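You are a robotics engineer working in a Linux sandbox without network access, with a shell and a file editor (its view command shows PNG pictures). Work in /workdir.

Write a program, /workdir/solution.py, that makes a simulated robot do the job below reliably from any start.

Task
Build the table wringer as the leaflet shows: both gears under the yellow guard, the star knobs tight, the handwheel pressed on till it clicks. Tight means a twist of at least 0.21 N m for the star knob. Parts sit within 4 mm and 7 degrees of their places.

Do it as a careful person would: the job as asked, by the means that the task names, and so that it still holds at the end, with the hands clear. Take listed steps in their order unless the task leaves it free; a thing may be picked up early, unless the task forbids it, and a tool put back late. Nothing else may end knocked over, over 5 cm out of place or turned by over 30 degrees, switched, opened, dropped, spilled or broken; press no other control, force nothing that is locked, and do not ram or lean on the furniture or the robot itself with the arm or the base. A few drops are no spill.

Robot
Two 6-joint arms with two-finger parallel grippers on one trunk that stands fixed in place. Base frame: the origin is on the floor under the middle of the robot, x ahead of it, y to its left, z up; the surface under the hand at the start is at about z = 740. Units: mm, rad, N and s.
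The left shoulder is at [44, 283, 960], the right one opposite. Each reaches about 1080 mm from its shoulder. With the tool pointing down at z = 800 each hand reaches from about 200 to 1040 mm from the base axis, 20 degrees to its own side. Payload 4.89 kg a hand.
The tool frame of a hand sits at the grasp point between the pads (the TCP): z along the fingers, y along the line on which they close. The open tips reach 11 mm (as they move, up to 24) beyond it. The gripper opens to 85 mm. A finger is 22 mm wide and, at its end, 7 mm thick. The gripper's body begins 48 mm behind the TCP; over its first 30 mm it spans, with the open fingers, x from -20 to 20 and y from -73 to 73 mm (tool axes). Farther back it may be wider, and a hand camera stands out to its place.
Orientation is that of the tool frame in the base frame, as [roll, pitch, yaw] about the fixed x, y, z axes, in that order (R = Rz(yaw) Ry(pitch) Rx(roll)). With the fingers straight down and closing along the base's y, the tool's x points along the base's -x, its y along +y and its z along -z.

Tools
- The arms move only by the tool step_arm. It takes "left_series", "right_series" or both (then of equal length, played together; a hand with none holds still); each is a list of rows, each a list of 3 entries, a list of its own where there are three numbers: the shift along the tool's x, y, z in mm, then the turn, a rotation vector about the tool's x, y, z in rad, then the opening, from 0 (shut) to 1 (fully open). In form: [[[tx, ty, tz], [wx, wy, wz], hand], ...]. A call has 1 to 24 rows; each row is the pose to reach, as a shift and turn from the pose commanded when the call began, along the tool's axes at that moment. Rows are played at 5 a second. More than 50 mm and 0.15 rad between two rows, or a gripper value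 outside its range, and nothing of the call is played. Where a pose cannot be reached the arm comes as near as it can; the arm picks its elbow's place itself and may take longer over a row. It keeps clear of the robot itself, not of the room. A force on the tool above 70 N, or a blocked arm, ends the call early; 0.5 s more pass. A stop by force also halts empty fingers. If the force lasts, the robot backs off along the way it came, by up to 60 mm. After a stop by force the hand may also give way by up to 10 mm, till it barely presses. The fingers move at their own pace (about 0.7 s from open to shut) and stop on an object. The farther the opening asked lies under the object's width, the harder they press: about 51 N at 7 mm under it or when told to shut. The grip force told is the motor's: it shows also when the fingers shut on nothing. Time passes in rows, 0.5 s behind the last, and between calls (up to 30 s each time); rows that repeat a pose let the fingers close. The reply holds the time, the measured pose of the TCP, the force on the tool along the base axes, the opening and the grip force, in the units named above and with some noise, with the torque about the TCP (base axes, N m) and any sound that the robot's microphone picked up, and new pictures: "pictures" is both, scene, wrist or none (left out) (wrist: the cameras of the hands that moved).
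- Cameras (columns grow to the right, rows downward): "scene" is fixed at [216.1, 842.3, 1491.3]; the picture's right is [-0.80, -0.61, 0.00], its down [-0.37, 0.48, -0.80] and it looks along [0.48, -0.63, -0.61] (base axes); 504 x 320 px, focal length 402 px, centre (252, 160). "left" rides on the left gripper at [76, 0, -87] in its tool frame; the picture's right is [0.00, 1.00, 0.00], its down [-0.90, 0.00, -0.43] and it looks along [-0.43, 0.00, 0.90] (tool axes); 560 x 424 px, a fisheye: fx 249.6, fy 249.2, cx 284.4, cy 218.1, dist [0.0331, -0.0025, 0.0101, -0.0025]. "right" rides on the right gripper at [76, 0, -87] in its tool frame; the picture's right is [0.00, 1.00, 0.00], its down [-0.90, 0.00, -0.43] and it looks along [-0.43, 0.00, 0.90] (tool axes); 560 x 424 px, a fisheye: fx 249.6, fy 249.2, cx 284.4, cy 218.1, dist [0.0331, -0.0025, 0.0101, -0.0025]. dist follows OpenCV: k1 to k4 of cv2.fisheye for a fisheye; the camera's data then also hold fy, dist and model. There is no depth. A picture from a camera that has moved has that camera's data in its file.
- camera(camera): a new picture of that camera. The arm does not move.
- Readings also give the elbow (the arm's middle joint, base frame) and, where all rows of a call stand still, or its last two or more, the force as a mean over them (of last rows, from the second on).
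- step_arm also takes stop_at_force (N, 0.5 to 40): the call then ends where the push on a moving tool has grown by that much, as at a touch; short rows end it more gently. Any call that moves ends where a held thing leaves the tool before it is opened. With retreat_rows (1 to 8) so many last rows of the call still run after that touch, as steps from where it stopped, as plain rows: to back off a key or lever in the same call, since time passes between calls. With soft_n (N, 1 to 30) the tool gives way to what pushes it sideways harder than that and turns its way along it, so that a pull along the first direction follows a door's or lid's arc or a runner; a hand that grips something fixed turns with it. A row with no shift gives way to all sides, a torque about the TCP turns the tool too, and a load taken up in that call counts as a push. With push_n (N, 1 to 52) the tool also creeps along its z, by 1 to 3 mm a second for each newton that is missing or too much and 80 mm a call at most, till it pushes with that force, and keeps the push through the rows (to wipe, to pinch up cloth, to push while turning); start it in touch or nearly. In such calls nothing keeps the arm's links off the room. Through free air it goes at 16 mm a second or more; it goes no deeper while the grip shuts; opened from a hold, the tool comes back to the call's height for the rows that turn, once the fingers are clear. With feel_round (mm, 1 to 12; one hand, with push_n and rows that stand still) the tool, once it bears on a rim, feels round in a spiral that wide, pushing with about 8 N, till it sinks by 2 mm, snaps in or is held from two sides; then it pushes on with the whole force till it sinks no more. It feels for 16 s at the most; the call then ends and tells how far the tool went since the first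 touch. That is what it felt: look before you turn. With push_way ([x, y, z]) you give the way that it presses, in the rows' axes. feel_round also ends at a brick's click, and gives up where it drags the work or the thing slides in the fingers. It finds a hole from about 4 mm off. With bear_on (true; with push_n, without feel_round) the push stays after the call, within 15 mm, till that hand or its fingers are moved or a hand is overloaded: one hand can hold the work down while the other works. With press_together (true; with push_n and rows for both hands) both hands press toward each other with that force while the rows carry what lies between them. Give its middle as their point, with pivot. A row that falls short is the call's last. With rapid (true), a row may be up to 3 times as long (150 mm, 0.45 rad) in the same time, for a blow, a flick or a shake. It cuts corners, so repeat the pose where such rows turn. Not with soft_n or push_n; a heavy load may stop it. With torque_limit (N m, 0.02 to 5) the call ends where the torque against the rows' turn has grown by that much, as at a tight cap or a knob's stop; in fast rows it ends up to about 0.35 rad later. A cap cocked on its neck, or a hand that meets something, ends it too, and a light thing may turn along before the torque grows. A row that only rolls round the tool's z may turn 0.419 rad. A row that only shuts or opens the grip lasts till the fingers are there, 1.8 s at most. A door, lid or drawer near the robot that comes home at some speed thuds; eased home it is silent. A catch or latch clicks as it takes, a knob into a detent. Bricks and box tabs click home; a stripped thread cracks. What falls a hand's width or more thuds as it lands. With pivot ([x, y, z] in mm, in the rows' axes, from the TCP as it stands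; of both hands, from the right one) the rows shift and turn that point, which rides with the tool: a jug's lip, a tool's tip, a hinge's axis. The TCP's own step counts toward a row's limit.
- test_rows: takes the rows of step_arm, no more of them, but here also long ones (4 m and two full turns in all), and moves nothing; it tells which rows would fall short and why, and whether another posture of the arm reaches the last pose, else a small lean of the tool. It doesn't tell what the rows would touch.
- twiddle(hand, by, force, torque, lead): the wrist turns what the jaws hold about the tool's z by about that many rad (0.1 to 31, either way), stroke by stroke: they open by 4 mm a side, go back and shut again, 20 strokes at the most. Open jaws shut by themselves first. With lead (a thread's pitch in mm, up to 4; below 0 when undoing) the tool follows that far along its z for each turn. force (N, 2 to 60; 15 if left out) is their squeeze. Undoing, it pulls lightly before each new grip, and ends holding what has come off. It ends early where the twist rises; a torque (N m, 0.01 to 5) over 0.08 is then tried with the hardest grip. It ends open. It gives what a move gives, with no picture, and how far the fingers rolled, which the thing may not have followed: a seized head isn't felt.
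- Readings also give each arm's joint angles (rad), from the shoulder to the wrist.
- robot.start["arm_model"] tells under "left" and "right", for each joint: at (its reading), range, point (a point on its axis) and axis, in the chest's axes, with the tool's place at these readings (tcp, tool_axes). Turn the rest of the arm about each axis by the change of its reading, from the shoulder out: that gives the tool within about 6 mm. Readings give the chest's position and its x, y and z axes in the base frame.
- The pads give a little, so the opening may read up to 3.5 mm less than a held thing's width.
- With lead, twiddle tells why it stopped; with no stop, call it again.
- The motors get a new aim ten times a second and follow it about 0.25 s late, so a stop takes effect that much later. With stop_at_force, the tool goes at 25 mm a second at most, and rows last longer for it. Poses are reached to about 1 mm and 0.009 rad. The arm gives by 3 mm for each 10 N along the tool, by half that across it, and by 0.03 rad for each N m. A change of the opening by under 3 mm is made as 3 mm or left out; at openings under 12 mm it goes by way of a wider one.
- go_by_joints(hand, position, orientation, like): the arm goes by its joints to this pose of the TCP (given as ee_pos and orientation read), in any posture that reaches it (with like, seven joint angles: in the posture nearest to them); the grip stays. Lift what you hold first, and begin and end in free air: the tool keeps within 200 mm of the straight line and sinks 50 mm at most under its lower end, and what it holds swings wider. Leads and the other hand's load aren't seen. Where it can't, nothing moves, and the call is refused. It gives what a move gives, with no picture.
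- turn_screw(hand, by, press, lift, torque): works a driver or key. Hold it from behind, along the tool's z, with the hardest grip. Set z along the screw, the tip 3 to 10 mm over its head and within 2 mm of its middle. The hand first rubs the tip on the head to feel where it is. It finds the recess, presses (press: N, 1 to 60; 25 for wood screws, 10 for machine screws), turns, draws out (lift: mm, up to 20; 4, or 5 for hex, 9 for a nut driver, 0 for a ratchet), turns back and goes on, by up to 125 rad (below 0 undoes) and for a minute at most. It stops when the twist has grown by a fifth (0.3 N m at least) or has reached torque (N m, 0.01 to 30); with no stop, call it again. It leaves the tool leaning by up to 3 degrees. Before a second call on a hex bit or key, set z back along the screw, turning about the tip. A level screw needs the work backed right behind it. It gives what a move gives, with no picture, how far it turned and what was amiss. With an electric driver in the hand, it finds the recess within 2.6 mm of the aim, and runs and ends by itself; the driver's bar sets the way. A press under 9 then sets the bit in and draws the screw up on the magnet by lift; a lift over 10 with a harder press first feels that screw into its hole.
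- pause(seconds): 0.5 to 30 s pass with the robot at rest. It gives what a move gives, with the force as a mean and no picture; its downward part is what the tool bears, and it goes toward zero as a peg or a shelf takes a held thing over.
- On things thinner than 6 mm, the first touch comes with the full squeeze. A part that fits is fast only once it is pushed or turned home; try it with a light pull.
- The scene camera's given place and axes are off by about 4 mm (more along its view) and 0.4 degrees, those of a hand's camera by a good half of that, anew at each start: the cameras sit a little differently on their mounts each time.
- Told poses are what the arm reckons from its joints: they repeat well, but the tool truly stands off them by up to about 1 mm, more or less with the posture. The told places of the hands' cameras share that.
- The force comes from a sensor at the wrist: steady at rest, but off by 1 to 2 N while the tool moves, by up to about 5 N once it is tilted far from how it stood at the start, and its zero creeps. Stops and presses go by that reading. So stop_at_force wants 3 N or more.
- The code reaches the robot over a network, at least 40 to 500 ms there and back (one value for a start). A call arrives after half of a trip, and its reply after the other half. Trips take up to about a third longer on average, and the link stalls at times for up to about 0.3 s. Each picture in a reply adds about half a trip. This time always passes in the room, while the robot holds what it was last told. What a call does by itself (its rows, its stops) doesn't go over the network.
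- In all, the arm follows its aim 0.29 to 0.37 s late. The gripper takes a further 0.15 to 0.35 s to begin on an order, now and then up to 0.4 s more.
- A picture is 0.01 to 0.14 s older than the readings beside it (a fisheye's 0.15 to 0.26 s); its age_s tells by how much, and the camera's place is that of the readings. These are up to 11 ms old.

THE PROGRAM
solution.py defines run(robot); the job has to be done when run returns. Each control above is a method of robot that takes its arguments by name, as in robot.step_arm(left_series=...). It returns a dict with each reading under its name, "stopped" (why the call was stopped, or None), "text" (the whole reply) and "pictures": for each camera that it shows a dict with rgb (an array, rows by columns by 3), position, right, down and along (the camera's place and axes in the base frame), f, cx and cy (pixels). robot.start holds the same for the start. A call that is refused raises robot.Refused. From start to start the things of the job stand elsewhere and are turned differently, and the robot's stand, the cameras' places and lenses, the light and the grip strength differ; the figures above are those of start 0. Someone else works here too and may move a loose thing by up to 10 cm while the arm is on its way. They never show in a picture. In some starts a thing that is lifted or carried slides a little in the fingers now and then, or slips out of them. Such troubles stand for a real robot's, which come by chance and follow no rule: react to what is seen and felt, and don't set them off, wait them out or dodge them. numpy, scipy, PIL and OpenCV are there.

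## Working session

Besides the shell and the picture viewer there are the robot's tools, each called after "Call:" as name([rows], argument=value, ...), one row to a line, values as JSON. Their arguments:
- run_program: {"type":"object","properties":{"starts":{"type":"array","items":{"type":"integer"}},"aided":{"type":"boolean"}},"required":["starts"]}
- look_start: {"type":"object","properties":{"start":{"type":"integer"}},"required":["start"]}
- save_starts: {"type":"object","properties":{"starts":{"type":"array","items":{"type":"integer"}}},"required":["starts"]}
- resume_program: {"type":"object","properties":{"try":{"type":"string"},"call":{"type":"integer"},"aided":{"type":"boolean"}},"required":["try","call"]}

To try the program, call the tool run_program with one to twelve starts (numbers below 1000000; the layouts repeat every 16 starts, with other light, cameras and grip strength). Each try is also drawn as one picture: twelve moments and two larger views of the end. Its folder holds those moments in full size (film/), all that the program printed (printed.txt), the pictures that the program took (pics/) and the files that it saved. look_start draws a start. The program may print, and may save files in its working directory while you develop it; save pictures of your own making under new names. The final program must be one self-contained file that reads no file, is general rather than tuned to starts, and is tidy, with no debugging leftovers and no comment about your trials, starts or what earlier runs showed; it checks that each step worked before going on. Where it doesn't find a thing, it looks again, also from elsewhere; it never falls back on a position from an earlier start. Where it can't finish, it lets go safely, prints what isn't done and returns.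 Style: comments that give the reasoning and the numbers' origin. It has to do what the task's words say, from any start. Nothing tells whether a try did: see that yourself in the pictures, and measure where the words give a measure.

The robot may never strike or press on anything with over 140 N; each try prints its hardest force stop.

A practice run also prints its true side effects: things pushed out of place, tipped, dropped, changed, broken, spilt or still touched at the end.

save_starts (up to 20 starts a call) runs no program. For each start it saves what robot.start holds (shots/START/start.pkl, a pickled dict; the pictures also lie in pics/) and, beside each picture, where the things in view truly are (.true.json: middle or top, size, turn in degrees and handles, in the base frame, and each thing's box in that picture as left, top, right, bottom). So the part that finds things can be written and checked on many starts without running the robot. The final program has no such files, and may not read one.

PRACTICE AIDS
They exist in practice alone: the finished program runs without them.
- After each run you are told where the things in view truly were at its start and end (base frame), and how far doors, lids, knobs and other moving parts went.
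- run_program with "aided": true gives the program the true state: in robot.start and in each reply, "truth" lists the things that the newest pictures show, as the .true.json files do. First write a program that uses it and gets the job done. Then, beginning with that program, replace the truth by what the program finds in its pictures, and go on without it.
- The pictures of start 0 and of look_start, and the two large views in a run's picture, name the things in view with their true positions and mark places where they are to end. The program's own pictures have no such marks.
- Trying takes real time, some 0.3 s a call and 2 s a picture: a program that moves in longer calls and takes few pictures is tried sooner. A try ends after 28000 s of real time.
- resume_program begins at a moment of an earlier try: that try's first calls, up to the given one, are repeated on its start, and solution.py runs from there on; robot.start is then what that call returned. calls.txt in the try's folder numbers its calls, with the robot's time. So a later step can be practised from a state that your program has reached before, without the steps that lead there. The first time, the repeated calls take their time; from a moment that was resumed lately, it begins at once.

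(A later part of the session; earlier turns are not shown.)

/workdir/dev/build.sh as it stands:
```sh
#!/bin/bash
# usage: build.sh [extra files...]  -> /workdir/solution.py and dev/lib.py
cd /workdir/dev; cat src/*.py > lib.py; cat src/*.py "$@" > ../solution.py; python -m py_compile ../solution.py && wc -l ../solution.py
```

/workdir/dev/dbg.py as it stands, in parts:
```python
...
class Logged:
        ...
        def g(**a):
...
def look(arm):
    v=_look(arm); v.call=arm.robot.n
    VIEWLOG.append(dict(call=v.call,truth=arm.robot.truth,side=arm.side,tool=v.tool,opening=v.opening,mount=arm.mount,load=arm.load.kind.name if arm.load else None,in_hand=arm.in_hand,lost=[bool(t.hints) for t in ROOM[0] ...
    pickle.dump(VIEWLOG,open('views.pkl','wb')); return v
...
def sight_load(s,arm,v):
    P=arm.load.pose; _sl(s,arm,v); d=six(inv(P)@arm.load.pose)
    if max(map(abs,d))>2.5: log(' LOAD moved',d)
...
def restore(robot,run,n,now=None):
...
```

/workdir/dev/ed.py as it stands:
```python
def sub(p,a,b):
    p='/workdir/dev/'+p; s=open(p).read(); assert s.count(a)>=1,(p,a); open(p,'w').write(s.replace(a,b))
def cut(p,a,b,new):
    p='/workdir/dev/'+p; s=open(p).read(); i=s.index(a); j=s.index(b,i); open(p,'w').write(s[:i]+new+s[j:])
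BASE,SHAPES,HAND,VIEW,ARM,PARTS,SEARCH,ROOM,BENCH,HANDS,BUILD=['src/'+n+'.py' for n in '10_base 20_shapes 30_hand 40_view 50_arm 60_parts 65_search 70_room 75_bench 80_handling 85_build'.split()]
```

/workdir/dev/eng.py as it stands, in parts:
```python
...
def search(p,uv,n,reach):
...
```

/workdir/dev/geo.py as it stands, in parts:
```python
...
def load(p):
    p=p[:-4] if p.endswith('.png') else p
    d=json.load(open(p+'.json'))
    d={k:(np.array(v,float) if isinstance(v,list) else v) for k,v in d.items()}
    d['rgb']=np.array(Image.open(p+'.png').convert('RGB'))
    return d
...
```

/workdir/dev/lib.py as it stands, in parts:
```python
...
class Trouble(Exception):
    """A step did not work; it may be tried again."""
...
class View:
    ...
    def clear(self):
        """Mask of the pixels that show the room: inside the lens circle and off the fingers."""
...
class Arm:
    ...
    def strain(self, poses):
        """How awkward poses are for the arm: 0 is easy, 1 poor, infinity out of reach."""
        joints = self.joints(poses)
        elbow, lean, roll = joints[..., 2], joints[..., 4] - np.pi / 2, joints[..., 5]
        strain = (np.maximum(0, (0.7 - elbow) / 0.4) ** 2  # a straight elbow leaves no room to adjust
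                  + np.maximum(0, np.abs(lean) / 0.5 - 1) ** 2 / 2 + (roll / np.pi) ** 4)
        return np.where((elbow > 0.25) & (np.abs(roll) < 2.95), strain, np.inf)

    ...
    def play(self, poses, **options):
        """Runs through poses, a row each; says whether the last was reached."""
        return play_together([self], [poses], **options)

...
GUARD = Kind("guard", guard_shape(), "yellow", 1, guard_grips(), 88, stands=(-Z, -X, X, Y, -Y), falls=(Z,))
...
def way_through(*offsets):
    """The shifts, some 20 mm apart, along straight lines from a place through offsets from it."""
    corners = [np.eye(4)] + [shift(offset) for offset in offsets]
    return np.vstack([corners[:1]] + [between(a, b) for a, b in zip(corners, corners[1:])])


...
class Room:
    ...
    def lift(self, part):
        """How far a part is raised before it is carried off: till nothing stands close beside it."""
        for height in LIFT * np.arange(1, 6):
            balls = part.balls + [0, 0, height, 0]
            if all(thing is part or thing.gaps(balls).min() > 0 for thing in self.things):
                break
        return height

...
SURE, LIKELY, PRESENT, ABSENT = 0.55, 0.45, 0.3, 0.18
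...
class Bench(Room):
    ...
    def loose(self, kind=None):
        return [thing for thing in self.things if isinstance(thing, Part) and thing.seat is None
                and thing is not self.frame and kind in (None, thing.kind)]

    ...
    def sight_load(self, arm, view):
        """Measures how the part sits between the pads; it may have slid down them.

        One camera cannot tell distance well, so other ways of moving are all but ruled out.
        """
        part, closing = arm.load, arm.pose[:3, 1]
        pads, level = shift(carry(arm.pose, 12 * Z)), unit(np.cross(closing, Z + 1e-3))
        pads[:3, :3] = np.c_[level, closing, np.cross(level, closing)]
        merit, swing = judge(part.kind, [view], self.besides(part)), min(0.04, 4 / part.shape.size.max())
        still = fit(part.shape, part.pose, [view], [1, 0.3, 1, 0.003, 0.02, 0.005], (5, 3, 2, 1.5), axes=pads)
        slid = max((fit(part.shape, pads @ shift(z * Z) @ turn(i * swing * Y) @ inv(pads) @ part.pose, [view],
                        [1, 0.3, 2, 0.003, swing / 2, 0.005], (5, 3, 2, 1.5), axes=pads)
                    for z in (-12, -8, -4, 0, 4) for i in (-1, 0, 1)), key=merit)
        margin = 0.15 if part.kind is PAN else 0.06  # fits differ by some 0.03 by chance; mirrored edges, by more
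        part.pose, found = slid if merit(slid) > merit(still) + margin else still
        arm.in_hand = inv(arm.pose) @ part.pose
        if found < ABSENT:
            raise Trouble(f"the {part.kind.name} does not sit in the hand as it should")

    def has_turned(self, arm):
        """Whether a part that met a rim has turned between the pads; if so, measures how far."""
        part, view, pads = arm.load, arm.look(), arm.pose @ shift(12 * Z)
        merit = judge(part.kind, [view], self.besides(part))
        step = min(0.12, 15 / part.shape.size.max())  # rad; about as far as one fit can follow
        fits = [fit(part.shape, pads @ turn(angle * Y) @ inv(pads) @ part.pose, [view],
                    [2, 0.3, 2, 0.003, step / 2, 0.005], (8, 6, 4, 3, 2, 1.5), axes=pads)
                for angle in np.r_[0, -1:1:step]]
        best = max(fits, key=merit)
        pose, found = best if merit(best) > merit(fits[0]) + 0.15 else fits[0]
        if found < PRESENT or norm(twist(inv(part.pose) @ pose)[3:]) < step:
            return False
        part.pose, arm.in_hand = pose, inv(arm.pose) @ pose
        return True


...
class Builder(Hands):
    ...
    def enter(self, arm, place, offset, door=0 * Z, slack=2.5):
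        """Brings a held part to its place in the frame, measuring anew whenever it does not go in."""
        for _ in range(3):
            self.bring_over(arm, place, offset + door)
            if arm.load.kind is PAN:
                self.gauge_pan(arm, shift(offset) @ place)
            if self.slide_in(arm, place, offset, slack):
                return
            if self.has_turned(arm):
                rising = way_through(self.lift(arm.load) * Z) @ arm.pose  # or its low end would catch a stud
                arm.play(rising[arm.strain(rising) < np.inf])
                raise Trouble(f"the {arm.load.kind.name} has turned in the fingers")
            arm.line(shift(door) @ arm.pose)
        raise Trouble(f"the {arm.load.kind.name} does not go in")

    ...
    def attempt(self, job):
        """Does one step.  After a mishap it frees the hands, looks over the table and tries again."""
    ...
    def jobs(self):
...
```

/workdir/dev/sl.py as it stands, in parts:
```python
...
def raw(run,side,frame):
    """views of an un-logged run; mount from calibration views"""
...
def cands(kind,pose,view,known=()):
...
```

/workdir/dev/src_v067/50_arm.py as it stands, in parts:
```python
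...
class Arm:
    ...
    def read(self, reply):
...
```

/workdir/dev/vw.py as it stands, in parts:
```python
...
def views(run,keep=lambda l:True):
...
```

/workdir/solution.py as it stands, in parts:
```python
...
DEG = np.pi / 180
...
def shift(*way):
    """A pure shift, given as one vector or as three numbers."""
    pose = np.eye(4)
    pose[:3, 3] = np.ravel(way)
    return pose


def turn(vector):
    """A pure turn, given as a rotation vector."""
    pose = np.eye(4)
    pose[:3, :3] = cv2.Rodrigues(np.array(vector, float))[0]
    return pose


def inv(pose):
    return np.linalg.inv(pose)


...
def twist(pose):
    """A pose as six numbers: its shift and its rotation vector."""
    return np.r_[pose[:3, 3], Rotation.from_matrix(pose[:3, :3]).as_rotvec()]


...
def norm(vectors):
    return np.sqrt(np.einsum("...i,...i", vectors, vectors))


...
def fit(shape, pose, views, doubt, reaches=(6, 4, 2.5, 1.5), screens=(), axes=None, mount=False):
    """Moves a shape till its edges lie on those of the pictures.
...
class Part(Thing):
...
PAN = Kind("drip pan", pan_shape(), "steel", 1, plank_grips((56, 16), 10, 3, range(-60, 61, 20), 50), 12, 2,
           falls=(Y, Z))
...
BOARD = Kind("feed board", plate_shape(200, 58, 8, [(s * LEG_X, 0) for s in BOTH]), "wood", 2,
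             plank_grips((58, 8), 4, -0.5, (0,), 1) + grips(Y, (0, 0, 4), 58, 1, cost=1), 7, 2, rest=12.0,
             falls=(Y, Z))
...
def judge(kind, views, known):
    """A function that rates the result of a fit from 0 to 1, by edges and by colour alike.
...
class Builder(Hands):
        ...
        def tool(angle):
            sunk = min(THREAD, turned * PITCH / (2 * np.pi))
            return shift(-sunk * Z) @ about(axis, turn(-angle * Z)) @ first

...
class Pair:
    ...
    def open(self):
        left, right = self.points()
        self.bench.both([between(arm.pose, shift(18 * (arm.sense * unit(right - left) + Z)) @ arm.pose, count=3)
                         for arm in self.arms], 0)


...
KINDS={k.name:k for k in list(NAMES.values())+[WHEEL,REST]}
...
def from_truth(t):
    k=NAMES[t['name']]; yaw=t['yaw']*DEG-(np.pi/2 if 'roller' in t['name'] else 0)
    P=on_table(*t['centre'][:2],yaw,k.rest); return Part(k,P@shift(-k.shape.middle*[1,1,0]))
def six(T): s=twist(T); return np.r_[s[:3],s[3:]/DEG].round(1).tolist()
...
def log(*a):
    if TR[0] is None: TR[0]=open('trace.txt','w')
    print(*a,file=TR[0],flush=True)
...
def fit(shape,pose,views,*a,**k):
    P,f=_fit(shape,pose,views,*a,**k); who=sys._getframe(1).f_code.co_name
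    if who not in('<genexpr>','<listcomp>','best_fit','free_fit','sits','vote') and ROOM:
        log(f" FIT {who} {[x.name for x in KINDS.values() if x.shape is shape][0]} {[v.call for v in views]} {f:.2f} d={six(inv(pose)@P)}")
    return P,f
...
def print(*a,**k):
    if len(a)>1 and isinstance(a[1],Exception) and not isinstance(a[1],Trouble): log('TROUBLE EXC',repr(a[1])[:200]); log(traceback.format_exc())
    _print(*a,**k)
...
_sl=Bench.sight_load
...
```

```bash
cd /workdir/dev; cat > sl4.py <<'E'
import os; os.environ['OMP_NUM_THREADS']=os.environ['OPENBLAS_NUM_THREADS']='1'
from sl import *
import re,multiprocessing as mp
def swing(kind,P,v,known):
    merit=judge(kind,[v],known); pads=v.tool@shift(12*Z); step=min(0.12,15/kind.shape.size.max())
    fits=[fit(kind.shape,pads@turn(a*Y)@inv(pads)@P,[v],[2,0.3,2,0.003,step/2,0.005],(8,6,4,3,2,1.5),axes=pads) for a in np.r_[0,-1:1:step]]
    b=max(fits,key=merit); return merit(b)-merit(fits[0]),b[1],norm(twist(inv(P)@b[0])[3:])/DEG
class B(Bench):
    def __init__(s,known): s.things=known
def measure(kind,ih,v,known):
    a=v.arm; a.pose=v.tool; a.load=Part(kind,v.tool@ih); got=[]
    s=cands(kind,a.load.pose,v,known); f=[float(x) for x in re.findall(r' f(\d\S+)',s)]; f=f[float(s.split()[-1])>(0.15 if kind is PAN else .06)]
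    if f>0.7: return f,None
    try: solution._sl(B(known),a,v)
    except Trouble: pass
    return f,swing(kind,a.load.pose,v,known)
import solution
def one(r):
    run=r.split('/')[-2]; L=pickle.load(open(r,'rb')); out=[]
    if len(glob.glob(f'/workdir/runs/{run}/pics/*.png'))<len(L): return out
    tr=open(f'/workdir/runs/{run}/trace.txt').read()
    for v in views(run,lambda l:l['load'] and re.search(r'FIT sight_load .* \[%d\] 0.[0-6]'%l['call'],tr)):
        k=v.log['load']; P=v.tool@v.log['in_hand']
        known=[Part(KINDS[n],Q) for n,Q in v.log['things'] if not(n==k and norm(Q[:3,3]-P[:3,3])<5)]
        f,s=measure(KINDS[k],v.log['in_hand'],v,known)
        if s: out.append((k,round(s[0],2),round(s[1],2),round(s[2]),f,run,v.call))
    return out
if __name__=='__main__':
    R=sum(mp.Pool(2,maxtasksperchild=1).map(one,sorted(glob.glob('/workdir/runs/0[46]*/views.pkl')),1),[])
    for k in sorted({r[0] for r in R}):
        S=[r for r in R if r[0]==k]; print(k,len(S))
        for r in sorted(S):
            if r[1]>0.07: print('    ',*r[1:])
    get=raw('067_start148','right',[895,31,-99]); v=get(422,70); w=get(429,58)
    P=from_truth(dict(name='feed board',centre=[896,-251],yaw=20)).pose; ih=inv(v.tool@shift(65*Z))@P; print(six(ih),measure(BOARD,ih,w,[]))
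E
grep -A4 "def behind" src/50_arm.py; time timeout 570 python sl4.py
```

```text
    def behind(self, tool):
        """From where the empty hand comes to a grip: 65 mm back along its fingers, if in reach."""
        for distance in (65, 50, 35):
            pose = tool @ shift(-Z * distance)
            if self.joints(pose)[2] > 0.3:
black block 72
bronze block 37
     0.4 0.77 27 0.63 041_start81 110
     0.42 0.78 27 0.59 041_start81 102
     0.43 0.75 38 0.62 040_start69 354
     0.45 0.76 37 0.56 040_start69 346
     0.46 0.76 41 0.58 040_start69 401
     0.47 0.57 61 0.47 040_start69 413
cream roller 2
drip pan 41
     0.08 0.72 1 0.66 041_start87 93
     0.1 0.66 0 0.64 041_start82 100
     0.1 0.71 2 0.57 044_start69 167
     0.12 0.59 1 0.6 042_start100 117
     0.14 0.62 3 0.41 041_start88 134
     0.2 0.69 2 0.59 044_start91 95
guard 8
     0.51 0.96 13 0.3 069_start130 223
handwheel 1
spring 72
     0.08 0.61 13 0.49 041_start84 203
     0.08 0.69 15 0.44 041_start86 210
     0.08 0.74 9 0.49 042_start102 194
     0.09 0.73 14 0.45 040_start70 370
     0.1 0.59 0 0.55 066_start88 261
     0.1 0.71 7 0.69 042_start99 226
     0.1 0.71 9 0.64 069_start135 204
     0.1 0.71 13 0.58 042_start101 258
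     0.1 0.76 8 0.58 042_start97 241
     0.11 0.73 2 0.64 042_start98 199
     0.12 0.58 15 0.36 041_start88 245
     0.12 0.69 2 0.65 041_start90 184
     0.13 0.63 5 0.63 069_start147 211
     0.13 0.72 7 0.61 069_start142 282
     0.18 0.69 15 0.63 042_start101 92
star knob 45
     0.08 0.75 5 0.68 041_start80 247
mount [0.1, 0.5, 4.4, -0.3, 0.0, 0.2] 0.6500497127612902
[0.4, -0.1, 21.5, 0.1, -160.2, 0.2] (0.35, (np.float64(0.0), np.float64(0.9142471884663249), np.float64(7.5348256354678105)))
real	2m47.068s
user	5m16.738s
sys	0m3.098s
```

```bash
cd /workdir/dev; cat > e.py <<'E'
from ed import *
sub(BENCH,'''        arm.in_hand = inv(arm.pose) @ part.pose
        if found < ABSENT:
''','''        arm.in_hand = inv(arm.pose) @ part.pose
        if found < SURE and part.shape.size.max() > 80:  # small parts fit poorly anyway, half hidden by the pads
            self.check_swing(arm, view)
        if found < ABSENT:
''')
sub(BENCH,'''    def has_turned(self, arm):
        """Whether a part that met a rim has turned between the pads; if so, measures how far."""
        part, view, pads = arm.load, arm.look(), arm.pose @ shift(12 * Z)
''','''    def check_swing(self, arm, view):
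        """Sees that a part has not turned between the pads.  One that has is measured and lifted clear."""
        part, pads = arm.load, arm.pose @ shift(12 * Z)
''')
sub(BENCH,'''        if found < PRESENT or norm(twist(inv(part.pose) @ pose)[3:]) < step:
            return False
        part.pose, arm.in_hand = pose, inv(arm.pose) @ pose
        return True
''','''        if found >= PRESENT and norm(twist(inv(part.pose) @ pose)[3:]) >= step:
            part.pose, arm.in_hand = pose, inv(arm.pose) @ pose
            rising = way_through(self.lift(part) * Z) @ arm.pose  # or its low end would catch a stud
            arm.play(rising[arm.strain(rising) < np.inf])
            raise Trouble(f"the {part.kind.name} has turned in the fingers")
''')
sub(BUILD,'''            if self.has_turned(arm):
                rising = way_through(self.lift(arm.load) * Z) @ arm.pose  # or its low end would catch a stud
                arm.play(rising[arm.strain(rising) < np.inf])
                raise Trouble(f"the {arm.load.kind.name} has turned in the fingers")
''','''            self.check_swing(arm, arm.look())
''')
E
python e.py; grep -n -A10 "def lift" src/*.py; grep -n "^class " src/*.py | tail -6; grep -n "has_turned" src/*.py dbg.py
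cat > x7.py <<'E'
RESUME=('069_start130',213); LAST=13
E
./build.sh dbg.py x7.py
```

```text
src/70_room.py:152:    def lift(self, part):
src/70_room.py-153-        """How far a part is raised before it is carried off: till nothing stands close beside it."""
src/70_room.py-154-        for height in LIFT * np.arange(1, 6):
src/70_room.py-155-            balls = part.balls + [0, 0, height, 0]
src/70_room.py-156-            if all(thing is part or thing.gaps(balls).min() > 0 for thing in self.things):
src/70_room.py-157-                break
src/70_room.py-158-        return height
src/70_room.py-159-
src/70_room.py-160-    def choose(self, parts, goals, prices, way, holds):
src/70_room.py-161-        """The best Move that takes one of the parts to one of the goals in one of some grips, or None."""
src/70_room.py-162-        best, ups = None, [way_through(self.lift(part) * Z) for part in parts]
src/60_parts.py:152:class Kind:
src/70_room.py:22:class Room:
src/75_bench.py:14:class Bench(Room):
src/80_handling.py:5:class Hands(Bench):
src/85_build.py:57:class Builder(Hands):
src/85_build.py:532:class Pair:
2847 ../solution.py
```

Call:
resume_program(try="069_start130", call=213, aided=true)

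```text
start 130: the program ran to its end; ended at 607 s after 60 calls; force stops 0; side effects: none; picture: runs/070_start130/film.png
truly, at the start (base frame, mm): wringer frame middle [860.0, -75.0, 827.0], turned 85.0 degrees; drip pan middle [969.0, 273.0, 748.0], turned 159.0 degrees; bronze bearing block middle [775.0, 238.0, 750.0], turned 34.0 degrees; black pressure block middle [810.0, -477.0, 754.0], turned -162.0 degrees; red spring middle [648.0, 188.0, 750.0], turned -172.0 degrees; bronze bearing block middle [1042.0, 161.0, 750.0], turned -121.0 degrees; black pressure block middle [749.0, -344.0, 754.0], turned -146.0 degrees; red spring middle [725.0, 234.0, 750.0], turned -38.0 degrees; cream roller middle [717.0, -6.0, 766.0], turned 5.0 degrees; blue roller middle [652.0, 1.0, 766.0], turned 5.0 degrees; feed board middle [896.0, -314.0, 756.0], turned -3.0 degrees; feed board middle [892.0, -404.0, 756.0], turned -3.0 degrees; yellow gear guard middle [712.0, 309.0, 784.0], turned 24.0 degrees; top bar middle [935.0, 474.0, 746.0], turned 0.0 degrees; star knob middle [800.0, 310.0, 749.0], turned 77.0 degrees; star knob middle [655.0, 384.0, 749.0], turned -43.0 degrees
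truly, at the end (base frame, mm): wringer frame middle [838.0, 37.0, 827.0], turned 88.0 degrees; drip pan middle [838.0, 51.0, 762.0], turned -92.0 degrees; bronze bearing block middle [843.0, 167.0, 786.0], turned 88.0 degrees; black pressure block middle [833.0, -63.0, 863.0], turned -92.0 degrees; red spring middle [834.0, -63.0, 879.0], turned 154.0 degrees; black pressure block middle [842.0, 167.0, 863.0], turned 88.0 degrees; cream roller middle [839.0, 54.0, 804.0], turned -2.0 degrees; blue roller middle [838.0, 41.0, 840.0], turned -2.0 degrees; feed board middle [896.0, -314.0, 756.0], turned -3.0 degrees; feed board middle [892.0, -404.0, 756.0], turned -3.0 degrees; yellow gear guard middle [832.0, -88.0, 822.0], turned 88.0 degrees; top bar middle [838.0, 52.0, 896.0], turned -92.0 degrees; star knob middle [800.0, 310.0, 749.0], turned 77.0 degrees; star knob middle [655.0, 384.0, 749.0], turned -43.0 degrees; red handwheel middle [683.0, -230.0, 793.0], turned 176.0 degrees; wheel stand middle [682.0, -217.0, 752.0], turned -94.0 degrees
Trouble: the top bar slipped out of the hand
jobs done 13 of 19
```

```bash
cd /workdir/dev; sed -n 1,30p ../runs/070_start130/trace.txt | cut -c1-200; cat > x8.py <<'E'
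def run(robot):
    b=restore(robot,'069_start130',213,222); arm=b.right; g=b.loose(GUARD)[0]
    l=[l for l in pickle.load(open('/workdir/runs/069_start130/views.pkl','rb')) if l['call']==223][0]
    g.hints=[g.pose]; g.taken_from=g.pose; arm.load,arm.in_hand,arm.asked=g,l['in_hand'],44; arm.read(robot.start)
    job=b.jobs()[11][1]; first=[1]
    def j():
        if first: first.pop(); b.sight_load(arm,arm.look())
        job()
    print(b.attempt(j)); b.attempt(b.free_hands)
E
./build.sh dbg.py x8.py
```

```text
JOB 11 guard call 213 t 0 cpu 0
  214 t=472.4 travel<park l12 p=[519.8, 500.6, 1039.3] f=[-0.9, 0.3, -0.1] o=29.6 g=0.1
 MOVE guard right cost 1.6 from [712.0, 309.7, 740.0, 0.0, -0.0, 24.5] to [831.6, -88.6, 778.0, 0.0, 0.0, 87.7] leans 30 30 skew 0
  215 t=477.3 travel<grasp r20 p=[731.8, 188.8, 916.9] f=[0.5, -0.2, -0.1] o=63.6 g=0.1
  216 t=478.8 travel<grasp r3 p=[675.9, 292.8, 881.7] f=[0.7, 0.9, -0.2] o=63.6 g=0.1
 FIT grasp guard [217] 0.98 d=[-0.8, -0.2, -0.3, -0.0, -0.0, -0.4]
  218 t=480.6 grasp<grasp r3 p=[693.9, 300.5, 846.9] f=[0.8, 0.4, 0.9] o=63.6 g=0.1
  219 t=482.5 grasp<grasp r2 stop_at_force=10 p=[705.4, 306.6, 825.1] f=[0.3, 0.8, 0.7] o=63.6 g=0.0
  220 t=484.0 grip<grasp r1 p=[705.4, 306.5, 825.2] f=[0.3, 0.8, 0.6] o=52.0 g=40.7
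  221 t=485.3 take<fetch r2 p=[704.4, 306.8, 865.2] f=[0.1, -0.2, -0.5] o=52.0 g=40.8
  222 t=490.6 travel<bring_over r15 p=[830.9, -95.3, 969.2] f=[-0.8, 1.7, -0.1] o=52.0 g=41.4
 FIT sight_load guard [223] 0.97 d=[1.9, -0.0, -1.0, -0.0, -0.3, 0.0]
 FIT measure frame [223] 0.70 d=[-0.3, -1.3, -0.2, -0.0, -0.0, 0.1]
  224 t=492.4 slide_in<enter r1 p=[832.5, -96.6, 968.8] f=[-1.2, 2.0, -0.1] o=52.0 g=41.3 m=[-0.26, -0.14, -0.15]
  225 t=493.5 slide_in<enter r1 p=[832.5, -96.4, 963.6] f=[-1.0, 1.3, -0.4] o=52.0 g=41.2 m=[-0.18, -0.13, -0.12]
  226 t=498.6 slide_in<enter r11 stop_at_force=10 p=[832.8, -97.2, 871.3] f=[-0.4, 2.0, 1.2] o=52.0 g=41.0 m=[-0.27, -0.02, -0.09] STOP=stopped in row 11 (right hand): the force on the tool changed by
  227 t=504.3 push<slide_in r2 push_n=10 feel_round=4 p=[831.9, -94.8, 863.2] f=[0.2, 1.2, 2.3] o=52.0 g=41.3 m=[-0.22, -0.02, -0.03] STOP=stopped in row 2 (right hand): it sank and bears again, or is
 SLIDE guard True [1.9, 1.0, -1.1, 0.1, 0.0, 0.3]
  228 t=506.0 grip<let_go r1 p=[831.9, -94.7, 863.2] f=[0.6, 1.5, -0.3] o=64.0 g=0.0
  229 t=507.7 let_go<insert r4 p=[831.4, -127.2, 919.5] f=[-0.3, 1.4, -0.6] o=64.0 g=0.0
 SITS guard True
 TRUTH yellow gear guard [ 0.83  1.07 -0.29] tilt 0
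JOB 12 top bar call 230 t 507.7 cpu 2
  231 t=511.6 travel<park r13 p=[519.3, -499.5, 1040.4] f=[0.6, 1.0, 0.5] o=64.0 g=0.0
 MOVE top bar left cost 0.8 from [935.6, 473.4, 740.0, 0.0, -0.0, -0.3] to [838.5, 52.0, 889.8, 0.0, 0.0, -92.2] leans 10 10 skew 0
  232 t=515.0 travel<grasp l12 p=[920.1, 472.9, 824.6] f=[-0.7, -0.3, 0.2] o=68.8 g=0.0
 FIT grasp top bar [233] 0.95 d=[-1.0, 0.6, 0.2, -0.0, -0.0, -0.1]
  234 t=516.6 grasp<grasp l2 p=[927.4, 474.6, 788.7] f=[-0.6, -0.3, 0.1] o=68.4 g=0.0
  235 t=518.5 grasp<grasp l2 stop_at_force=10 p=[931.8, 473.3, 764.7] f=[-0.8, -0.2, 0.4] o=68.8 g=0.0
  236 t=521.2 grip<grasp l1 p=[931.6, 473.2, 764.9] f=[-1.1, -0.9, 1.6] o=58.0 g=52.5
2855 ../solution.py
```

Call:
resume_program(try="069_start130", call=222, aided=true)

```text
start 130: the program ran to its end; ended at 615 s after 51 calls; force stops 0; side effects: none; picture: runs/071_start130/film.png
truly, at the start (base frame, mm): wringer frame middle [860.0, -75.0, 827.0], turned 85.0 degrees; drip pan middle [969.0, 273.0, 748.0], turned 159.0 degrees; bronze bearing block middle [775.0, 238.0, 750.0], turned 34.0 degrees; black pressure block middle [810.0, -477.0, 754.0], turned -162.0 degrees; red spring middle [648.0, 188.0, 750.0], turned -172.0 degrees; bronze bearing block middle [1042.0, 161.0, 750.0], turned -121.0 degrees; black pressure block middle [749.0, -344.0, 754.0], turned -146.0 degrees; red spring middle [725.0, 234.0, 750.0], turned -38.0 degrees; cream roller middle [717.0, -6.0, 766.0], turned 5.0 degrees; blue roller middle [652.0, 1.0, 766.0], turned 5.0 degrees; feed board middle [896.0, -314.0, 756.0], turned -3.0 degrees; feed board middle [892.0, -404.0, 756.0], turned -3.0 degrees; yellow gear guard middle [712.0, 309.0,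 784.0], turned 24.0 degrees; top bar middle [935.0, 474.0, 746.0], turned 0.0 degrees; star knob middle [800.0, 310.0, 749.0], turned 77.0 degrees; star knob middle [655.0, 384.0, 749.0], turned -43.0 degrees
truly, at the end (base frame, mm): wringer frame middle [838.0, 37.0, 827.0], turned 88.0 degrees; drip pan middle [838.0, 51.0, 762.0], turned -92.0 degrees; bronze bearing block middle [843.0, 167.0, 786.0], turned 88.0 degrees; black pressure block middle [833.0, -63.0, 863.0], turned -92.0 degrees; red spring middle [834.0, -63.0, 879.0], turned 154.0 degrees; bronze bearing block middle [834.0, -63.0, 786.0], turned -92.0 degrees; black pressure block middle [842.0, 167.0, 863.0], turned 88.0 degrees; red spring middle [841.0, 168.0, 879.0], turned -86.0 degrees; cream roller middle [839.0, 54.0, 804.0], turned -2.0 degrees; blue roller middle [838.0, 41.0, 840.0], turned -2.0 degrees; feed board middle [896.0, -314.0, 756.0], turned -3.0 degrees; feed board middle [892.0, -404.0, 756.0], turned -3.0 degrees; yellow gear guard middle [833.0, -89.0, 822.0], turned 88.0 degrees; top bar middle [935.0, 474.0, 746.0], turned 0.0 degrees; star knob middle [800.0, 310.0, 749.0], turned 77.0 degrees; star knob middle [655.0, 384.0, 749.0], turned -43.0 degrees
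Trouble: the guard has turned in the fingers
True
```

```bash
cd /workdir/dev; python - <<'E'
import re,numpy as np
t=open('/workdir/runs/071_start130/trace.txt').read()
print('max force',max(np.linalg.norm(eval(f)) for f in re.findall(r' f=(\[.*?\])',t))); print(re.findall(r'SOUGHT.*|SLIDE.*',t))
E
./build.sh; cp ../solution.py final_072.py; cp -r src src_v072; awk 'length>120' ../solution.py | wc -l; diff final_067.py ../solution.py
```

```text
max force 2.4041630560342613
['SOUGHT guard mid [710.5 309.1 784.5] up [ 0. -0.  1.] tilt 0 | err [-0.5  0.1  0.5] tilt 0', 'SLIDE guard True [0.5, 0.2, -0.5, -0.1, -0.1, 0.1]']
2719 ../solution.py
0
1700c1700
<                                  for thing in [TABLE_TOP, *self.things]], 0).mean()
---
>                                  for thing in [TABLE_TOP, *self.things] if not thing.hints], 0).mean()
1815c1815,1818
<         part.pose, part.hints, part.missed_at = best[0], [], []
---
>         part.pose = best[0]
>         if kind is GUARD and part.pose[2, 2] > 0.99 and part.pose[2, 3] < TABLE + 3:  # upright on the table
>             part.pose = self.facing(part.pose)
>         part.hints, part.missed_at = [], []
1881c1884,1885
<         part.pose, found = slid if merit(slid) > merit(still) + 0.15 else still
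---
>         margin = 0.15 if part.kind is PAN else 0.06  # fits differ by some 0.03 by chance; mirrored edges, by more
>         part.pose, found = slid if merit(slid) > merit(still) + margin else still
1882a1887,1888
>         if found < SURE and part.shape.size.max() > 80:  # small parts fit poorly anyway, half hidden by the pads
>             self.check_swing(arm, view)
1886,1888c1892,1894
<     def has_turned(self, arm):
<         """Whether a part that met a rim has turned between the pads; if so, measures how far."""
<         part, view, pads = arm.load, arm.look(), arm.pose @ shift(12 * Z)
---
>     def check_swing(self, arm, view):
>         """Sees that a part has not turned between the pads.  One that has is measured and lifted clear."""
>         part, pads = arm.load, arm.pose @ shift(12 * Z)
1896,1899c1902,1906
<         if found < PRESENT or norm(twist(inv(part.pose) @ pose)[3:]) < step:
<             return False
<         part.pose, arm.in_hand = pose, inv(arm.pose) @ pose
<         return True
---
>         if found >= PRESENT and norm(twist(inv(part.pose) @ pose)[3:]) >= step:
>             part.pose, arm.in_hand = pose, inv(arm.pose) @ pose
>             rising = way_through(self.lift(part) * Z) @ arm.pose  # or its low end would catch a stud
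>             arm.play(rising[arm.strain(rising) < np.inf])
>             raise Trouble(f"the {part.kind.name} has turned in the fingers")
2333,2336c2340
<             if self.has_turned(arm):
<                 rising = way_through(self.lift(arm.load) * Z) @ arm.pose  # or its low end would catch a stud
<                 arm.play(rising[arm.strain(rising) < np.inf])
<                 raise Trouble(f"the {arm.load.kind.name} has turned in the fingers")
---
>             self.check_swing(arm, arm.look())
2341c2345
<         """Small last moves where a block and a roller's collar may catch on each other, 2 mm high and askew."""
---
>         """Small last moves for parts that may catch on an edge and stay 2 or 3 mm high and askew."""
2344,2345c2348,2350
<         offsets = {CREAM: 5 * np.sin(angles) * along - Z,  # each way, off the edge of either block
<                    BLACK: [outward, 2 * outward],  # to the outer end of its play
---
>         offsets = {PAN: 3 * np.sin(angles) * along - Z,  # each way, off the rib at either end of its seat
>                    CREAM: 5 * np.sin(angles) * along - Z,  # each way, off the edge of either block
>                    BLACK: [outward, 2 * outward],  # off the roller's collar, to the outer end of its play
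```

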